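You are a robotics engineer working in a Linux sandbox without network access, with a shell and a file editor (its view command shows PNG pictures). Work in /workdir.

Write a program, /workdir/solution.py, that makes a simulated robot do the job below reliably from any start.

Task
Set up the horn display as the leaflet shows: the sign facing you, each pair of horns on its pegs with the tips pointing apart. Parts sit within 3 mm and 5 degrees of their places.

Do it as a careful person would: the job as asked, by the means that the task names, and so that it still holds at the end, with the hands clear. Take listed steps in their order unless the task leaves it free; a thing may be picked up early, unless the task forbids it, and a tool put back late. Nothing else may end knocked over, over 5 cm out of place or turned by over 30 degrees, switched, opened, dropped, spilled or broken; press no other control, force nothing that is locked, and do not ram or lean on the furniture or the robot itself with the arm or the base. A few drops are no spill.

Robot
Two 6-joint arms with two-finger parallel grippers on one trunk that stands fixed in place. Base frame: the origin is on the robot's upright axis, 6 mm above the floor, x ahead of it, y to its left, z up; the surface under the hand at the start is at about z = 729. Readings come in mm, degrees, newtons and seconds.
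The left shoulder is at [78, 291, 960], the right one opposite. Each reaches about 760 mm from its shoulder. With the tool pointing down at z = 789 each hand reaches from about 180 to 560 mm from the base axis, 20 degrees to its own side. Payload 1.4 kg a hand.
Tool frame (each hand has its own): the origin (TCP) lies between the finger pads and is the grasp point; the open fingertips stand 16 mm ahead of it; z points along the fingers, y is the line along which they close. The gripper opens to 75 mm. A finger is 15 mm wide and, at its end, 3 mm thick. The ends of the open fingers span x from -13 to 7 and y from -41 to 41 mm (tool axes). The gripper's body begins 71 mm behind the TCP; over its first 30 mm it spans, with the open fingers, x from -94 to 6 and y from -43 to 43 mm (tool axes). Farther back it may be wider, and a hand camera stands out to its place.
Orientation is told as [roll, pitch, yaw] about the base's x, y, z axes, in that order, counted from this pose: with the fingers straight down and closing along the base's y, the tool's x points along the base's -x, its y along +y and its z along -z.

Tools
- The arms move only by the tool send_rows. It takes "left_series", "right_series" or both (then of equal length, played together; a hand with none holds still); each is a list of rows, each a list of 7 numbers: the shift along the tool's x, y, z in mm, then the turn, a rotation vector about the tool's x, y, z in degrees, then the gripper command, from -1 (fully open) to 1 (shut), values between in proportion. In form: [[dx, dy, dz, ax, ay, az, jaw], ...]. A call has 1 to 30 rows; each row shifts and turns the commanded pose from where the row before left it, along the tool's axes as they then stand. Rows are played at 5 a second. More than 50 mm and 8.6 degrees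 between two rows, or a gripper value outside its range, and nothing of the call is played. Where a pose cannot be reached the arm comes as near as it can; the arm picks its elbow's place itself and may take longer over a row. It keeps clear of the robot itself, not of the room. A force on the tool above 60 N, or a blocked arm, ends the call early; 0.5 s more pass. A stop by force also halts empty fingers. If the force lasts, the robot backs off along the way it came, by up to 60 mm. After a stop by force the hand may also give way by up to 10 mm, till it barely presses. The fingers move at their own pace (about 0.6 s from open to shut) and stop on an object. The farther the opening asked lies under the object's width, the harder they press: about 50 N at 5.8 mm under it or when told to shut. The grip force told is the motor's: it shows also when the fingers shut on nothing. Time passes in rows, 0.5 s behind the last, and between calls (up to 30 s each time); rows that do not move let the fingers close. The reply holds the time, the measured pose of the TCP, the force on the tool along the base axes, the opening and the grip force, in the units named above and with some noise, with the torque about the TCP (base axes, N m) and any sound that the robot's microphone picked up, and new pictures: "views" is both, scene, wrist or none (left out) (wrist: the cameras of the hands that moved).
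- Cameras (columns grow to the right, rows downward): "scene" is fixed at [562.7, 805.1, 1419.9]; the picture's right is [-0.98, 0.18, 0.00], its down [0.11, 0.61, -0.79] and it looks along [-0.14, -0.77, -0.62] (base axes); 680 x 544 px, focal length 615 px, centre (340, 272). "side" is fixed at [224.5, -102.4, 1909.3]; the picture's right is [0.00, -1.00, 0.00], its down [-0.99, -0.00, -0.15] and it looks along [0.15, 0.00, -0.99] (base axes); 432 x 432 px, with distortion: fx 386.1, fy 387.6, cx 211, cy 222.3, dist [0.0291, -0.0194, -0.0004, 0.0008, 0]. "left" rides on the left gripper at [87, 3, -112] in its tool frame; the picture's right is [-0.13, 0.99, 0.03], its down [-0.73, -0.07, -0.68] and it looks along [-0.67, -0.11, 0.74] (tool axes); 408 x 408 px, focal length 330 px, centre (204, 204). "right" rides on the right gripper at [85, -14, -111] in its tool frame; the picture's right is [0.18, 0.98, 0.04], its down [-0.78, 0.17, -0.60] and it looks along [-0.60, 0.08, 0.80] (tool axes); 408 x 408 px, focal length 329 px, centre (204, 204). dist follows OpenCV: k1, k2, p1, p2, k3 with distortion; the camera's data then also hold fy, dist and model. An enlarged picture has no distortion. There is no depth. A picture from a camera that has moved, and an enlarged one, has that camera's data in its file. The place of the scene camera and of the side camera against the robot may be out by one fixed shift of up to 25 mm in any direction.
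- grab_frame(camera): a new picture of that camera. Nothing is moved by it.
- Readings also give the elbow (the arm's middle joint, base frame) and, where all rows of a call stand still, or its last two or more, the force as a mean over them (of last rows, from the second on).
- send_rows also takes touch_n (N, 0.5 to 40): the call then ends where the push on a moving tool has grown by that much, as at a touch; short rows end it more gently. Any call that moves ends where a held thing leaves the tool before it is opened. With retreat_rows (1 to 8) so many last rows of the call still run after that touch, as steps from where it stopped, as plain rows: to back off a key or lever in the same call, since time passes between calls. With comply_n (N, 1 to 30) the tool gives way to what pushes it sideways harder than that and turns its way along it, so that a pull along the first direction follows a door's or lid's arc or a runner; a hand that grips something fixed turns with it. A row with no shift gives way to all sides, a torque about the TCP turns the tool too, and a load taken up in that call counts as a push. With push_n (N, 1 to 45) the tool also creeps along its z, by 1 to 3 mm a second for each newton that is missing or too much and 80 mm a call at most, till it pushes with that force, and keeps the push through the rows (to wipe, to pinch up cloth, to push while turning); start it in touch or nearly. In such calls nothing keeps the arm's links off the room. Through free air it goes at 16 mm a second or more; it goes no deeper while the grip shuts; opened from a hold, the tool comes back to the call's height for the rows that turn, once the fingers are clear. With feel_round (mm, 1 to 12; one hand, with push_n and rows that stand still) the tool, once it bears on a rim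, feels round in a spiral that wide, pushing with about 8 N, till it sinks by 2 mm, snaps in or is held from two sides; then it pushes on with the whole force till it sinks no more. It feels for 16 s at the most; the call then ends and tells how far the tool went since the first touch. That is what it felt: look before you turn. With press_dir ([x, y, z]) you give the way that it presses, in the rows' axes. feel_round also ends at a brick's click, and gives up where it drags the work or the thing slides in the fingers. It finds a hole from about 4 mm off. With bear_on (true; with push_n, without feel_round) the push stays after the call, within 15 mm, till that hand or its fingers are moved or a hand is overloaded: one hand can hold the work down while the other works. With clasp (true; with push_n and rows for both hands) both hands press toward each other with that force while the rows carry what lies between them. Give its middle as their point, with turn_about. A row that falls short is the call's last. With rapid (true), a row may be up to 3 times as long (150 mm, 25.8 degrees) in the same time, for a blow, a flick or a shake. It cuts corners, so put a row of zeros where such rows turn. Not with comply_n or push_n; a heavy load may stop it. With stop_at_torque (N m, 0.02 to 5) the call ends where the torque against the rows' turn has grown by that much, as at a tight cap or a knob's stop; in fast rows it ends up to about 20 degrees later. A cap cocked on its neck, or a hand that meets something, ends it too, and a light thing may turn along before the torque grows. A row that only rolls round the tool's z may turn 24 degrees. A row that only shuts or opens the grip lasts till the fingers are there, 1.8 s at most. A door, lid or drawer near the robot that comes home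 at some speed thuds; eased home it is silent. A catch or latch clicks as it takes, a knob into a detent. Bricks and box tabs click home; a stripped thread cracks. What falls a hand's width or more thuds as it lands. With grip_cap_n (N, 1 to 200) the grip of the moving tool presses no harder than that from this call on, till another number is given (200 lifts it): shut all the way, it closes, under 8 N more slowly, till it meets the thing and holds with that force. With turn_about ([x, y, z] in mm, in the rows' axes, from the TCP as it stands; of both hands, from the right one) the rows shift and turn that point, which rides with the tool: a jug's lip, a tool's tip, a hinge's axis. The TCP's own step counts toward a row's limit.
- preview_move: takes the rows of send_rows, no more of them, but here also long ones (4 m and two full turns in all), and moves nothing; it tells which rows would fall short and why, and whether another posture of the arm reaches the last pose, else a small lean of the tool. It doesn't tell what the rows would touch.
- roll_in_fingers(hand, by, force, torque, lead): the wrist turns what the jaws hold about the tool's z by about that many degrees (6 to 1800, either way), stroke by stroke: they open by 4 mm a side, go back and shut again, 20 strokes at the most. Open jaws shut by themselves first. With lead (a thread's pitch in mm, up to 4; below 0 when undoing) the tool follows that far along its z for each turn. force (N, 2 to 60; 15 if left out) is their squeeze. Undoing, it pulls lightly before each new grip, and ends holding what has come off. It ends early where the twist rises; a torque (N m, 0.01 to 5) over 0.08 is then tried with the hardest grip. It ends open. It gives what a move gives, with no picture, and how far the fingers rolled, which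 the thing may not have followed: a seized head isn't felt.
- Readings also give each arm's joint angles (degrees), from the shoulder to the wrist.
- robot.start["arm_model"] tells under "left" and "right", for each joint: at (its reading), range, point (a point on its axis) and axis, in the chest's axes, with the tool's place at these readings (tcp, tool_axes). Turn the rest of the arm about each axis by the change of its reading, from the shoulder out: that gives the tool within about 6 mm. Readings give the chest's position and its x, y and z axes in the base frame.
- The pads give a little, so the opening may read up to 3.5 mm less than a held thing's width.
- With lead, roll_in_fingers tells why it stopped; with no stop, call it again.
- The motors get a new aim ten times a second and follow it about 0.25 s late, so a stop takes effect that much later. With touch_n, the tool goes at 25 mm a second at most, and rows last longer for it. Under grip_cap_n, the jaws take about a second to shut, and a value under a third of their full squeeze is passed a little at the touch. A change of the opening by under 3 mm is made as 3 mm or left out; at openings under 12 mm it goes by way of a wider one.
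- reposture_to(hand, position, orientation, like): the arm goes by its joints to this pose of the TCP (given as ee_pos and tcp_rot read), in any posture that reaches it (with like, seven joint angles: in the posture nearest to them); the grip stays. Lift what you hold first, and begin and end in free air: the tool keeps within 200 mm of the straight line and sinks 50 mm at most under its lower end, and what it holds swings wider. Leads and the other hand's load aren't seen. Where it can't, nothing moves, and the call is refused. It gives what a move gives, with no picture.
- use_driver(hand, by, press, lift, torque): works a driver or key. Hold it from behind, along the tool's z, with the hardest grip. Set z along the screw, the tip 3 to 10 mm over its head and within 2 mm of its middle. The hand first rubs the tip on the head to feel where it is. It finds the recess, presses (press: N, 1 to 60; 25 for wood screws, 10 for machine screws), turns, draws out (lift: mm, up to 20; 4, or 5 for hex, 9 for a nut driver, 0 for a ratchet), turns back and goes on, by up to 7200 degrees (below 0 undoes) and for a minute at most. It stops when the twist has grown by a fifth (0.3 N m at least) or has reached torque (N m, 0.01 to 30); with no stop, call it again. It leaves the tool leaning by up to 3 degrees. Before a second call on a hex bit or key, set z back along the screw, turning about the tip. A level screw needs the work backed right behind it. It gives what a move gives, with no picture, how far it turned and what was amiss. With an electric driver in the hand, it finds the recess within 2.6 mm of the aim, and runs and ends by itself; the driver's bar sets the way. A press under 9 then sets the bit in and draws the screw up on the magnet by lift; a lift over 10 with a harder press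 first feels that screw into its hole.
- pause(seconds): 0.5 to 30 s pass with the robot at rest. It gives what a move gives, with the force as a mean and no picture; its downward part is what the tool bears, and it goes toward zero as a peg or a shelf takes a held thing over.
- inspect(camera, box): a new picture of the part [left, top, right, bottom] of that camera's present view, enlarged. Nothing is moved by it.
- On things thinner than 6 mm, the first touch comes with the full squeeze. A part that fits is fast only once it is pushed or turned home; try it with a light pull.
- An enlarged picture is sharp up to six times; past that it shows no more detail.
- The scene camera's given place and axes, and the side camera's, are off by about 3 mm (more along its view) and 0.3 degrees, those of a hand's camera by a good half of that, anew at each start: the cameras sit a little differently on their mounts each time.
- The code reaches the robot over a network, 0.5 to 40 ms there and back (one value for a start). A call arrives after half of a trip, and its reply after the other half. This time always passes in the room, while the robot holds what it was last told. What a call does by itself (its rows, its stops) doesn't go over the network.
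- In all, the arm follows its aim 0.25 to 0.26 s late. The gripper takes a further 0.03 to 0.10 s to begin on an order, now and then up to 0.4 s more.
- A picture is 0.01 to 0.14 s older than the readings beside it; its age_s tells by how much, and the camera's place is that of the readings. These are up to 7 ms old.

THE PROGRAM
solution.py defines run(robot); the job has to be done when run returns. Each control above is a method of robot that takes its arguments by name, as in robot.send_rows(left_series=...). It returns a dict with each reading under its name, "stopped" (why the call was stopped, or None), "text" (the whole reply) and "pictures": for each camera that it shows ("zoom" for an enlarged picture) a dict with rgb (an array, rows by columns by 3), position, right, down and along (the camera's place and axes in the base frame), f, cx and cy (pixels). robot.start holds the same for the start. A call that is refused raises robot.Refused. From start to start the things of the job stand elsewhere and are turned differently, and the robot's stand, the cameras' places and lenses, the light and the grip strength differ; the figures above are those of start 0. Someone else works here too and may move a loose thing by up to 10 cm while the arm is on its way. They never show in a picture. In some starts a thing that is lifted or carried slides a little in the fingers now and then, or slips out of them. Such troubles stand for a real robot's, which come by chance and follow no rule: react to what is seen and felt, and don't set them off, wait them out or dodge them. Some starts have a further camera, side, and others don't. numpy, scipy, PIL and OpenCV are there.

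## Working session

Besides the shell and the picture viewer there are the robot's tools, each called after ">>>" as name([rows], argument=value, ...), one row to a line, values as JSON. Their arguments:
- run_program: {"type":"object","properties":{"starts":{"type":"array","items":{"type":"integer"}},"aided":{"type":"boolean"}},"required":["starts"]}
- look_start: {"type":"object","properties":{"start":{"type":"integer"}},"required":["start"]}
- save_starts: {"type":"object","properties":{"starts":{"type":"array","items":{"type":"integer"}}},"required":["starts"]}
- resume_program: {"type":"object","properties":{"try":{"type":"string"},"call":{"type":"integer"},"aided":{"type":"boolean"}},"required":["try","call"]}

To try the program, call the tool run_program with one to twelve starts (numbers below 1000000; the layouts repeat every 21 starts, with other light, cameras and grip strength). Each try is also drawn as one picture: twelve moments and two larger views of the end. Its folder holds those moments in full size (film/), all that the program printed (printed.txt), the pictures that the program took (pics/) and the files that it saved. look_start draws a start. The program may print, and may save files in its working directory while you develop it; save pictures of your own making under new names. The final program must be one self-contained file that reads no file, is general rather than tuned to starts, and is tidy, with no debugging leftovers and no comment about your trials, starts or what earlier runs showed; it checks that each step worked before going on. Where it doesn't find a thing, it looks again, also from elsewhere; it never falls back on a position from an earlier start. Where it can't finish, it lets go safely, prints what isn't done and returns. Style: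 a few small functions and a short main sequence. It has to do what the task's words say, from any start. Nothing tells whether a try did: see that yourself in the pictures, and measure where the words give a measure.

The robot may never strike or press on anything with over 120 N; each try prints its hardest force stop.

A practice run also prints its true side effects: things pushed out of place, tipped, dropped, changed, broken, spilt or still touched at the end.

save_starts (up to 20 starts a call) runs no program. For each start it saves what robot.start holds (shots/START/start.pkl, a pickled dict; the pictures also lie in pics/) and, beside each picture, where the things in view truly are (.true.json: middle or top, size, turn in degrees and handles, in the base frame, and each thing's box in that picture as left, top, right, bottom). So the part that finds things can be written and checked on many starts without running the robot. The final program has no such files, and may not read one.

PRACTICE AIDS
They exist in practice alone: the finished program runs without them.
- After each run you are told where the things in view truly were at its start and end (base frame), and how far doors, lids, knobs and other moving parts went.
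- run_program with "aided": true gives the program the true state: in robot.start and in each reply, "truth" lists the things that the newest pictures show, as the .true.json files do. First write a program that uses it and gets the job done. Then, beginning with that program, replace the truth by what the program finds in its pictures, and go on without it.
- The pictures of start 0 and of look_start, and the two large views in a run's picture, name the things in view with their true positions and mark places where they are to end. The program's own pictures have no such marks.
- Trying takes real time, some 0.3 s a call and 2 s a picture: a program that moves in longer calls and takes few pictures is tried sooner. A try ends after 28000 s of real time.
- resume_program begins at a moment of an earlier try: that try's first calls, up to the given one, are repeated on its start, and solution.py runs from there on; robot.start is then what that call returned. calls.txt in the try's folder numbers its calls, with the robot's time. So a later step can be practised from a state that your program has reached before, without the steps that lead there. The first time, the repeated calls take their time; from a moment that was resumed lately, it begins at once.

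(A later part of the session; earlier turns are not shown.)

>>> run_program(starts=[169,170,172,174,175,178,185,187], aided=true)

```text
start 169: the program ran to its end; ended at 5223 s after 3474 calls; force stops 0; side effects: none; picture: runs/033_start169/film.png
truly, at the start (base frame, mm): stepped side middle [600.0, 113.0, 818.0], turned 88.0 degrees; peg shelf middle [378.0, 122.0, 759.0], turned 99.0 degrees; stepped side middle [560.0, -238.0, 818.0], turned 86.0 degrees; peg shelf middle [380.0, -199.0, 759.0], turned -94.0 degrees; stall sign middle [444.0, -45.0, 777.0], turned 86.0 degrees; black stall horn middle [674.0, 352.0, 763.0], turned -151.0 degrees; black stall horn middle [580.0, 283.0, 773.0], turned -138.0 degrees; red stall horn middle [583.0, -442.0, 773.0], turned -134.0 degrees; red stall horn middle [639.0, 270.0, 773.0], turned 68.0 degrees; gold stall horn middle [472.0, 253.0, 773.0], turned 83.0 degrees; gold stall horn middle [448.0, -476.0, 763.0], turned -5.0 degrees; green stall horn middle [471.0, -327.0, 773.0], turned 74.0 degrees; green stall horn middle [610.0, 366.0, 763.0], turned -103.0 degrees; white stall horn middle [556.0, -382.0, 773.0], turned -72.0 degrees; white stall horn middle [349.0, -403.0, 773.0], turned -119.0 degrees; blue stall horn middle [504.0, -453.0, 763.0], turned -53.0 degrees
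truly, at the end (base frame, mm): stepped side middle [597.0, 67.0, 823.0], turned -94.0 degrees; peg shelf middle [549.0, -52.0, 803.0], turned 86.0 degrees; stepped side middle [580.0, -177.0, 823.0], turned -94.0 degrees; peg shelf middle [601.0, -56.0, 845.0], turned -94.0 degrees; stall sign middle [640.0, -58.0, 902.0], turned -94.0 degrees; black stall horn middle [607.0, 30.0, 875.0], turned -3.0 degrees; black stall horn middle [603.0, -26.0, 875.0], turned 174.0 degrees; red stall horn middle [595.0, -140.0, 875.0], turned 175.0 degrees; red stall horn middle [599.0, -85.0, 875.0], turned -4.0 degrees; gold stall horn middle [554.0, 34.0, 833.0], turned -4.0 degrees; gold stall horn middle [633.0, 32.0, 792.0], turned 122.0 degrees; green stall horn middle [543.0, -136.0, 833.0], turned 175.0 degrees; green stall horn middle [547.0, -81.0, 833.0], turned -5.0 degrees; white stall horn middle [500.0, -19.0, 792.0], turned 176.0 degrees; white stall horn middle [504.0, 36.0, 792.0], turned -5.0 degrees; blue stall horn middle [496.0, -79.0, 792.0], turned -4.0 degrees
At the upper shelf: the shelf did not go into its joints.
At the left black horn: the left arm was stopped (stopped in row 14 (left hand): the held thing left the tool; the commanded pose is now the measured one).
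At the right black horn: test peg.
At the right black horn: test peg.
At the left gold horn: test drop.
At the left gold horn: the fingers missed the horn.
At the left gold horn: something is in the way of the left hand.
At the left gold horn: something is in the way of the left hand.
At the left gold horn: test drop.
At the left gold horn: the horn is not where it should be.
At the left gold horn: the horn is not where it should be.
At the left gold horn: something is in the way of the left hand.
Not found: 1 of the horn parts.
At the left white horn: the right arm was stopped (stopped in row 4 (right hand): the held thing left the tool; the commanded pose is now the measured one).
At the left white horn: test drop.
At the right blue horn: the left arm was stopped (stopped in row 10 (left hand): the held thing left the tool; the commanded pose is now the measured one).
At the left blue horn: the right arm was stopped (stopped in row 4 (right hand): the held thing left the tool; the commanded pose is now the measured one).
At the right gold horn: no way was found to handle the horn.
Not found: 1 of the horn parts.
At the right gold horn: no way was found to handle the horn.
Not found: 1 of the horn parts.
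Not done: right gold horn.
TRUE 0/-0 0/-0 0/-0 1/-0 1/-0 1/1 1/-1 1/-2 1/-0 1/-0 2/-1 57/180 1/-1 1/-1 55/180 1/-0 1/-0
calls 3474 real 7300 cpu 1481 MB 374

start 170: the simulator could not run this start; take another

start 172: the program ran to its end; ended at 6699 s after 4018 calls; force stops 0; side effects: none; picture: runs/033_start172/film.png
truly, at the start (base frame, mm): stepped side middle [513.0, 120.0, 825.0], turned 81.0 degrees; peg shelf middle [328.0, 121.0, 765.0], turned 81.0 degrees; stepped side middle [454.0, -247.0, 825.0], turned 81.0 degrees; peg shelf middle [278.0, -190.0, 765.0], turned 81.0 degrees; stall sign middle [356.0, -43.0, 783.0], turned 81.0 degrees; black stall horn middle [456.0, 330.0, 780.0], turned 67.0 degrees; black stall horn middle [532.0, 189.0, 780.0], turned 72.0 degrees; blue stall horn middle [290.0, -464.0, 769.0], turned 134.0 degrees; blue stall horn middle [542.0, 343.0, 769.0], turned 90.0 degrees; red stall horn middle [329.0, -350.0, 780.0], turned -117.0 degrees; red stall horn middle [481.0, -438.0, 780.0], turned -125.0 degrees; green stall horn middle [353.0, -285.0, 780.0], turned -153.0 degrees; green stall horn middle [413.0, 259.0, 780.0], turned 126.0 degrees; white stall horn middle [360.0, 311.0, 780.0], turned 1.0 degrees; white stall horn middle [445.0, 208.0, 780.0], turned 143.0 degrees; gold stall horn middle [512.0, -345.0, 780.0], turned 62.0 degrees
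truly, at the end (base frame, mm): stepped side middle [519.0, 54.0, 829.0], turned -99.0 degrees; peg shelf middle [511.0, -68.0, 852.0], turned 81.0 degrees; stepped side middle [480.0, -187.0, 829.0], turned -99.0 degrees; peg shelf middle [460.0, -60.0, 810.0], turned 81.0 degrees; stall sign middle [549.0, -74.0, 909.0], turned -99.0 degrees; black stall horn middle [557.0, -39.0, 854.0], turned -168.0 degrees; black stall horn middle [516.0, -39.0, 882.0], turned 171.0 degrees; blue stall horn middle [498.0, -152.0, 882.0], turned 171.0 degrees; blue stall horn middle [507.0, -97.0, 882.0], turned -9.0 degrees; red stall horn middle [464.0, -31.0, 840.0], turned 169.0 degrees; red stall horn middle [473.0, 24.0, 840.0], turned -10.0 degrees; green stall horn middle [446.0, -145.0, 840.0], turned 170.0 degrees; green stall horn middle [549.0, -72.0, 777.0], turned 55.0 degrees; white stall horn middle [423.0, 33.0, 798.0], turned -8.0 degrees; white stall horn middle [414.0, -22.0, 798.0], turned 169.0 degrees; gold stall horn middle [404.0, -81.0, 798.0], turned -8.0 degrees
At the left black horn: test peg.
At the left black horn: the place for the horn is not where it should be.
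At the left black horn: something is in the way of the left hand.
At the left black horn: something is in the way of the left hand.
At the left black horn: test drop.
At the left black horn: no way was found to handle the horn.
At the left black horn: test peg.
At the left red horn: test drop.
At the left green horn: test drop.
Not found: 2 of the horn parts.
Not found: 1 of the horn parts.
At the left green horn: no way was found to handle the horn.
Not found: 2 of the horn parts.
Not found: 2 of the horn parts.
Not found: 1 of the horn parts.
At the left green horn: no way was found to handle the horn.
Not found: 1 of the horn parts.
At the left green horn: no way was found to handle the horn.
Not found: 2 of the horn parts.
Not done: left black horn, left green horn.
TRUE 0/0 0/0 1/0 1/0 1/0t2 55/-180 1/0 1/0 1/0 1/-1 1/-1 1/-2 57/179 1/1 56/-179 1/-2 1/1
calls 4018 real 8860 cpu 2303 MB 375

start 174: the program ran to its end; ended at 3648 s after 2622 calls; force stops 0; side effects: none; picture: runs/033_start174/film.png
truly, at the start (base frame, mm): stepped side middle [601.0, 68.0, 833.0], turned 80.0 degrees; peg shelf middle [389.0, 65.0, 771.0], turned 78.0 degrees; stepped side middle [534.0, -316.0, 833.0], turned 80.0 degrees; peg shelf middle [342.0, -243.0, 771.0], turned 80.0 degrees; stall sign middle [434.0, -101.0, 789.0], turned 80.0 degrees; black stall horn middle [551.0, 213.0, 786.0], turned -56.0 degrees; black stall horn middle [516.0, -509.0, 786.0], turned 65.0 degrees; blue stall horn middle [469.0, -370.0, 786.0], turned 157.0 degrees; blue stall horn middle [637.0, 231.0, 786.0], turned -144.0 degrees; red stall horn middle [667.0, 118.0, 786.0], turned -174.0 degrees; red stall horn middle [705.0, 255.0, 786.0], turned 152.0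 degrees; green stall horn middle [323.0, -456.0, 786.0], turned 135.0 degrees; green stall horn middle [455.0, 394.0, 753.0], turned 164.0 degrees; white stall horn middle [578.0, -431.0, 786.0], turned -152.0 degrees; white stall horn middle [393.0, -328.0, 786.0], turned 39.0 degrees; gold stall horn middle [441.0, 273.0, 786.0], turned 14.0 degrees
truly, at the end (base frame, mm): stepped side middle [607.0, 0.0, 838.0], turned -100.0 degrees; peg shelf middle [543.0, -119.0, 817.0], turned 80.0 degrees; stepped side middle [562.0, -254.0, 838.0], turned -100.0 degrees; peg shelf middle [597.0, -128.0, 861.0], turned -100.0 degrees; stall sign middle [638.0, -135.0, 922.0], turned -100.0 degrees; black stall horn middle [602.0, -97.0, 893.0], turned 170.0 degrees; black stall horn middle [612.0, -40.0, 893.0], turned -10.0 degrees; blue stall horn middle [581.0, -217.0, 893.0], turned 170.0 degrees; blue stall horn middle [591.0, -159.0, 893.0], turned -9.0 degrees; red stall horn middle [558.0, -30.0, 849.0], turned -9.0 degrees; red stall horn middle [571.0, -131.0, 827.0], turned -110.0 degrees; green stall horn middle [527.0, -207.0, 849.0], turned 169.0 degrees; green stall horn middle [537.0, -149.0, 849.0], turned -11.0 degrees; white stall horn middle [495.0, -80.0, 805.0], turned 172.0 degrees; white stall horn middle [506.0, -22.0, 805.0], turned -9.0 degrees; gold stall horn middle [485.0, -141.0, 805.0], turned -9.0 degrees
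At the right side: the side has slid in the fingers.
At the upper shelf: the right arm was stopped (stopped in row 3 (right hand): the held thing left the tool; the commanded pose is now the measured one).
At the left black horn: test drop.
At the left red horn: test drop.
At the left red horn: the left arm was stopped (stopped in row 7 (left hand): the held thing left the tool; the commanded pose is now the measured one).
At the right red horn: test drop.
At the right red horn: the fingers missed the horn.
At the right red horn: no way was found to handle the horn.
At the right red horn: no way was found to handle the horn.
At the right red horn: no way was found to handle the horn.
At the left green horn: the left arm was stopped (stopped in row 18 (left hand): the held thing left the tool; the commanded pose is now the measured one).
At the right white horn: test peg.
At the right red horn: no way was found to handle the horn.
At the right red horn: no way was found to handle the horn.
At the right red horn: no way was found to handle the horn.
At the right red horn: no way was found to handle the horn.
At the right red horn: no way was found to handle the horn.
At the right red horn: no way was found to handle the horn.
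Not done: right red horn.
TRUE 0/0 0/0 1/0 1/0 2/0 1/0 1/0 2/0 1/1 1/1 1/-1 53/80t99 1/-1 1/1 59/-179 1/2 1/1
calls 2622 real 4668 cpu 747 MB 773

start 175: the program ran to its end; ended at 3991 s after 2620 calls; force stops 0; side effects: none; picture: runs/033_start175/film.png
truly, at the start (base frame, mm): stepped side middle [481.0, 327.0, 830.0], turned 101.0 degrees; peg shelf middle [288.0, 263.0, 768.0], turned 104.0 degrees; stepped side middle [554.0, -50.0, 830.0], turned -79.0 degrees; peg shelf middle [355.0, -65.0, 768.0], turned 104.0 degrees; stall sign middle [387.0, 113.0, 787.0], turned 101.0 degrees; black stall horn middle [559.0, 399.0, 783.0], turned -56.0 degrees; black stall horn middle [655.0, -121.0, 783.0], turned -22.0 degrees; gold stall horn middle [368.0, 416.0, 783.0], turned -27.0 degrees; gold stall horn middle [539.0, -106.0, 783.0], turned -109.0 degrees; red stall horn middle [356.0, 482.0, 783.0], turned 172.0 degrees; red stall horn middle [273.0, 440.0, 783.0], turned -21.0 degrees; green stall horn middle [450.0, 504.0, 783.0], turned -145.0 degrees; green stall horn middle [353.0, 286.0, 783.0], turned 105.0 degrees; white stall horn middle [674.0, -274.0, 773.0], turned 167.0 degrees; white stall horn middle [486.0, -296.0, 773.0], turned 110.0 degrees; blue stall horn middle [640.0, -184.0, 783.0], turned 106.0 degrees
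truly, at the end (base frame, mm): stepped side middle [559.0, 17.0, 835.0], turned -79.0 degrees; peg shelf middle [546.0, 144.0, 858.0], turned 101.0 degrees; stepped side middle [510.0, 266.0, 835.0], turned -79.0 degrees; peg shelf middle [494.0, 133.0, 815.0], turned 101.0 degrees; stall sign middle [587.0, 151.0, 917.0], turned -79.0 degrees; black stall horn middle [529.0, 231.0, 889.0], turned 11.0 degrees; black stall horn middle [541.0, 175.0, 889.0], turned -169.0 degrees; gold stall horn middle [563.0, 58.0, 889.0], turned -168.0 degrees; gold stall horn middle [592.0, 45.0, 889.0], turned -160.0 degrees; red stall horn middle [488.0, 164.0, 846.0], turned -171.0 degrees; red stall horn middle [477.0, 220.0, 846.0], turned 13.0 degrees; green stall horn middle [510.0, 47.0, 846.0], turned -168.0 degrees; green stall horn middle [499.0, 103.0, 846.0], turned 12.0 degrees; white stall horn middle [424.0, 211.0, 803.0], turned 11.0 degrees; white stall horn middle [436.0, 154.0, 803.0], turned -168.0 degrees; blue stall horn middle [458.0, 37.0, 803.0], turned -168.0 degrees
At the lower shelf: the left arm was stopped (stopped in row 4 (left hand): the held thing left the tool; the commanded pose is now the measured one).
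At the right gold horn: test drop.
At the right gold horn: test drop.
At the right gold horn: test peg.
At the left gold horn: no way was found to handle the horn.
Not found: 1 of the horn parts.
At the right red horn: test peg.
At the left white horn: something is in the way to the horn.
Not found: 1 of the horn parts.
Not found: 1 of the horn parts.
Not done: left gold horn.
TRUE 0/-0 0/-0 1/-0 1/-0 2/-0 1/-0 1/1 1/-0 57/-179 1/2 1/1 0/-2 1/1 1/-0 1/1 1/1 57/-179
calls 2620 real 5470 cpu 1205 MB 754

start 178: the program ran to its end; ended at 3757 s after 2633 calls; force stops 0; side effects: none; picture: runs/033_start178/film.png
truly, at the start (base frame, mm): stepped side middle [561.0, 257.0, 837.0], turned 101.0 degrees; peg shelf middle [364.0, 213.0, 773.0], turned 99.0 degrees; stepped side middle [635.0, -133.0, 837.0], turned 101.0 degrees; peg shelf middle [438.0, -140.0, 773.0], turned 101.0 degrees; stall sign middle [463.0, 37.0, 792.0], turned 101.0 degrees; black stall horn middle [307.0, 416.0, 789.0], turned 100.0 degrees; black stall horn middle [475.0, -328.0, 789.0], turned -125.0 degrees; gold stall horn middle [736.0, -295.0, 789.0], turned -48.0 degrees; gold stall horn middle [679.0, -330.0, 789.0], turned 69.0 degrees; blue stall horn middle [441.0, 369.0, 789.0], turned 63.0 degrees; blue stall horn middle [604.0, 449.0, 789.0], turned 106.0 degrees; green stall horn middle [658.0, 331.0, 778.0], turned 28.0 degrees; green stall horn middle [436.0, 290.0, 789.0], turned -15.0 degrees; white stall horn middle [551.0, -359.0, 789.0], turned 126.0 degrees; white stall horn middle [421.0, 426.0, 789.0], turned 171.0 degrees; red stall horn middle [531.0, -183.0, 789.0], turned 26.0 degrees
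truly, at the end (base frame, mm): stepped side middle [640.0, -63.0, 842.0], turned -79.0 degrees; peg shelf middle [573.0, 57.0, 821.0], turned 101.0 degrees; stepped side middle [591.0, 194.0, 842.0], turned -79.0 degrees; peg shelf middle [628.0, 67.0, 866.0], turned 101.0 degrees; stall sign middle [669.0, 75.0, 927.0], turned -79.0 degrees; black stall horn middle [611.0, 157.0, 898.0], turned 10.0 degrees; black stall horn middle [622.0, 98.0, 898.0], turned -171.0 degrees; gold stall horn middle [634.0, 37.0, 898.0], turned 11.0 degrees; gold stall horn middle [645.0, -23.0, 898.0], turned -171.0 degrees; blue stall horn middle [556.0, 147.0, 853.0], turned 11.0 degrees; blue stall horn middle [567.0, 89.0, 853.0], turned -171.0 degrees; green stall horn middle [579.0, 26.0, 853.0], turned 11.0 degrees; green stall horn middle [590.0, -32.0, 853.0], turned -167.0 degrees; white stall horn middle [550.0, 127.0, 786.0], turned 36.0 degrees; white stall horn middle [502.0, 137.0, 809.0], turned 10.0 degrees; red stall horn middle [525.0, 16.0, 809.0], turned 10.0 degrees
At the right gold horn: test drop.
At the right gold horn: the horn has slid in the fingers.
At the left green horn: test peg.
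At the left white horn: test peg.
At the right white horn: test drop.
Not found: 1 of the horn parts.
Not found: 1 of the horn parts.
Not found: 1 of the horn parts.
Not done: right white horn.
TRUE 0/0 0/0 1/0 1/0 1/0 1/-1 1/-2 1/-2 0/0 1/0 1/2 1/-2 1/0 0/-1 60/179 60/179 0/-1
calls 2633 real 5283 cpu 1020 MB 232

start 185: the program ran to its end; ended at 4808 s after 3077 calls; force stops 0; side effects: none; picture: runs/033_start185/film.png
truly, at the start (base frame, mm): stepped side middle [513.0, 75.0, 818.0], turned 80.0 degrees; peg shelf middle [325.0, 79.0, 757.0], turned 80.0 degrees; stepped side middle [455.0, -278.0, 818.0], turned 85.0 degrees; peg shelf middle [270.0, -238.0, 757.0], turned 80.0 degrees; stall sign middle [351.0, -89.0, 775.0], turned 80.0 degrees; black stall horn middle [316.0, -351.0, 772.0], turned 115.0 degrees; black stall horn middle [492.0, -376.0, 772.0], turned 109.0 degrees; gold stall horn middle [224.0, -456.0, 772.0], turned 152.0 degrees; gold stall horn middle [283.0, -476.0, 772.0], turned -5.0 degrees; red stall horn middle [393.0, -379.0, 772.0], turned -143.0 degrees; red stall horn middle [427.0, 279.0, 772.0], turned -81.0 degrees; green stall horn middle [438.0, -459.0, 772.0], turned -21.0 degrees; green stall horn middle [646.0, 199.0, 761.0], turned 91.0 degrees; white stall horn middle [480.0, 210.0, 772.0], turned -133.0 degrees; white stall horn middle [334.0, 259.0, 772.0], turned -157.0 degrees; blue stall horn middle [561.0, 113.0, 772.0], turned 14.0 degrees
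truly, at the end (base frame, mm): stepped side middle [540.0, 26.0, 822.0], turned -104.0 degrees; peg shelf middle [470.0, -85.0, 803.0], turned 76.0 degrees; stepped side middle [479.0, -216.0, 822.0], turned -104.0 degrees; peg shelf middle [521.0, -98.0, 845.0], turned 76.0 degrees; stall sign middle [560.0, -108.0, 904.0], turned -104.0 degrees; black stall horn middle [527.0, -111.0, 769.0], turned 73.0 degrees; black stall horn middle [542.0, -14.0, 876.0], turned -14.0 degrees; gold stall horn middle [513.0, -127.0, 876.0], turned -14.0 degrees; gold stall horn middle [499.0, -182.0, 876.0], turned 166.0 degrees; red stall horn middle [490.0, 0.0, 833.0], turned -13.0 degrees; red stall horn middle [477.0, -56.0, 833.0], turned 167.0 degrees; green stall horn middle [448.0, -169.0, 833.0], turned 166.0 degrees; green stall horn middle [462.0, -115.0, 833.0], turned -14.0 degrees; white stall horn middle [426.0, -42.0, 791.0], turned 166.0 degrees; white stall horn middle [440.0, 13.0, 791.0], turned -16.0 degrees; blue stall horn middle [412.0, -101.0, 791.0], turned -14.0 degrees
At the left black horn: test drop.
At the left black horn: test drop.
At the left black horn: the horn is not where it should be.
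At the left black horn: the horn is not where it should be.
At the left black horn: the horn is not where it should be.
At the left black horn: the horn is not where it should be.
Not found: 1 of the horn parts.
At the left red horn: test peg.
At the left red horn: something is in the way of the right hand.
At the left red horn: something is in the way of the right hand.
At the left red horn: test drop.
Not found: 1 of the horn parts.
Not found: 1 of the horn parts.
Not found: 1 of the horn parts.
Not done: right black horn.
TRUE 0/0 0/0 1/0 1/0 0/0 1/0 1/0 56/-180 1/0 1/1 1/0 0/1 1/0 1/-2 58/-180 1/0 1/0
calls 3077 real 6521 cpu 1561 MB 374

start 187: the program ran to its end; ended at 2132 s after 1824 calls; force stops 0; side effects: none; picture: runs/033_start187/film.png
truly, at the start (base frame, mm): stepped side middle [544.0, 156.0, 827.0], turned 89.0 degrees; peg shelf middle [355.0, 129.0, 765.0], turned 89.0 degrees; stepped side middle [540.0, -229.0, 827.0], turned 89.0 degrees; peg shelf middle [333.0, -189.0, 765.0], turned 88.0 degrees; stall sign middle [409.0, -35.0, 783.0], turned 89.0 degrees; black stall horn middle [620.0, 314.0, 780.0], turned -176.0 degrees; black stall horn middle [461.0, -429.0, 780.0], turned -15.0 degrees; blue stall horn middle [460.0, 205.0, 780.0], turned -37.0 degrees; blue stall horn middle [414.0, 401.0, 769.0], turned -27.0 degrees; red stall horn middle [383.0, -460.0, 769.0], turned 42.0 degrees; red stall horn middle [528.0, 283.0, 780.0], turned -17.0 degrees; green stall horn middle [589.0, 201.0, 780.0], turned 102.0 degrees; green stall horn middle [496.0, -308.0, 780.0], turned 63.0 degrees; white stall horn middle [435.0, -305.0, 780.0], turned 45.0 degrees; white stall horn middle [619.0, -436.0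, 780.0], turned 159.0 degrees; gold stall horn middle [548.0, 358.0, 780.0], turned 165.0 degrees
truly, at the end (base frame, mm): stepped side middle [558.0, -163.0, 831.0], turned -91.0 degrees; peg shelf middle [572.0, -36.0, 854.0], turned 89.0 degrees; stepped side middle [561.0, 91.0, 831.0], turned -91.0 degrees; peg shelf middle [518.0, -36.0, 811.0], turned 89.0 degrees; stall sign middle [612.0, -37.0, 914.0], turned -91.0 degrees; black stall horn middle [572.0, -5.0, 886.0], turned 179.0 degrees; black stall horn middle [573.0, 52.0, 886.0], turned -3.0 degrees; blue stall horn middle [570.0, -124.0, 886.0], turned 179.0 degrees; blue stall horn middle [571.0, -66.0, 886.0], turned -1.0 degrees; red stall horn middle [518.0, -6.0, 842.0], turned 180.0 degrees; red stall horn middle [519.0, 53.0, 842.0], turned -1.0 degrees; green stall horn middle [516.0, -125.0, 842.0], turned -179.0 degrees; green stall horn middle [518.0, -67.0, 842.0], turned -2.0 degrees; white stall horn middle [466.0, 53.0, 799.0], turned 0.0 degrees; white stall horn middle [465.0, -4.0, 799.0], turned 179.0 degrees; gold stall horn middle [464.0, -66.0, 799.0], turned -2.0 degrees
At the right blue horn: test drop.
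At the right blue horn: test drop.
At the left blue horn: something is in the way of the right hand.
At the left blue horn: the fingers missed the horn.
At the left blue horn: something is in the way of the right hand.
At the left blue horn: test drop.
At the left white horn: test peg.
At the left white horn: test peg.
The display is set up.
TRUE 0/-0 0/-0 1/-0 1/-0 0/-0 1/-2 1/-0 1/-0 1/-0 0/-0 1/2 1/1 1/-1 1/1 58/179 0/-0 1/-1
calls 1824 real 2918 cpu 339 MB 380
```

```bash
cd /workdir && cat build.sh && ls && ls src && wc -l src/*
```

```text
#!/bin/bash
# build.sh EXP.py : development build; build.sh alone : final build
cd /workdir
F=""; for m in head geom kin shapes vision hand arm cell calib survey plan watch act main; do [ -f src/$m.py ] && F="$F src/$m.py"; done
if [ -z "$1" ]; then cat $F | grep -v -E '^\s*(log\(|show\(|if .*: log\(|else: log\()' > solution.py; else (echo "import os;os.environ.update(OPENBLAS_NUM_THREADS=str(1))"; cat $F; echo "_run=globals().get('run')"; cat devwrap.py "$@") > solution.py; fi
python -m py_compile solution.py && wc -l solution.py
__pycache__
bench.py
build.sh
cal.py
cases.py
dev.py
devwrap.py
dm.py
dr.py
end.pkl
exp1.py
exp10.py
exp11.py
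exp12.py
exp13.py
exp14.py
exp2.py
exp3.py
exp4.py
exp5.py
exp6.py
exp7.py
exp8.py
exp9.py
explib.py
held.py
lag.py
lg.sh
lint.py
looks.py
mont.py
old
p6.sh
pics
recs.py
rr.py
runs
selfdata.py
shots
snap.py
solution.py
src
src_026
src_027
src_028
src_031
src_032
start0
state44.pkl
stiff.py
sub.py
t1.py
t2.py
t20.py
t21.py
t3.py
t30.py
t31.py
t32.py
t33.py
t34.py
t35.py
t36.py
t4.py
t5.py
t6.py
t7.py
t8.py
t9.py
tmp
tr.py
truth.py
yaws.py
act.py
arm.py
calib.py
cell.py
geom.py
hand.py
head.py
kin.py
main.py
plan.py
shapes.py
survey.py
vision.py
watch.py
   336 src/act.py
   187 src/arm.py
   155 src/calib.py
   219 src/cell.py
    68 src/geom.py
    59 src/hand.py
    18 src/head.py
    51 src/kin.py
   138 src/main.py
   305 src/plan.py
   261 src/shapes.py
   397 src/survey.py
   253 src/vision.py
   167 src/watch.py
  2614 total
```

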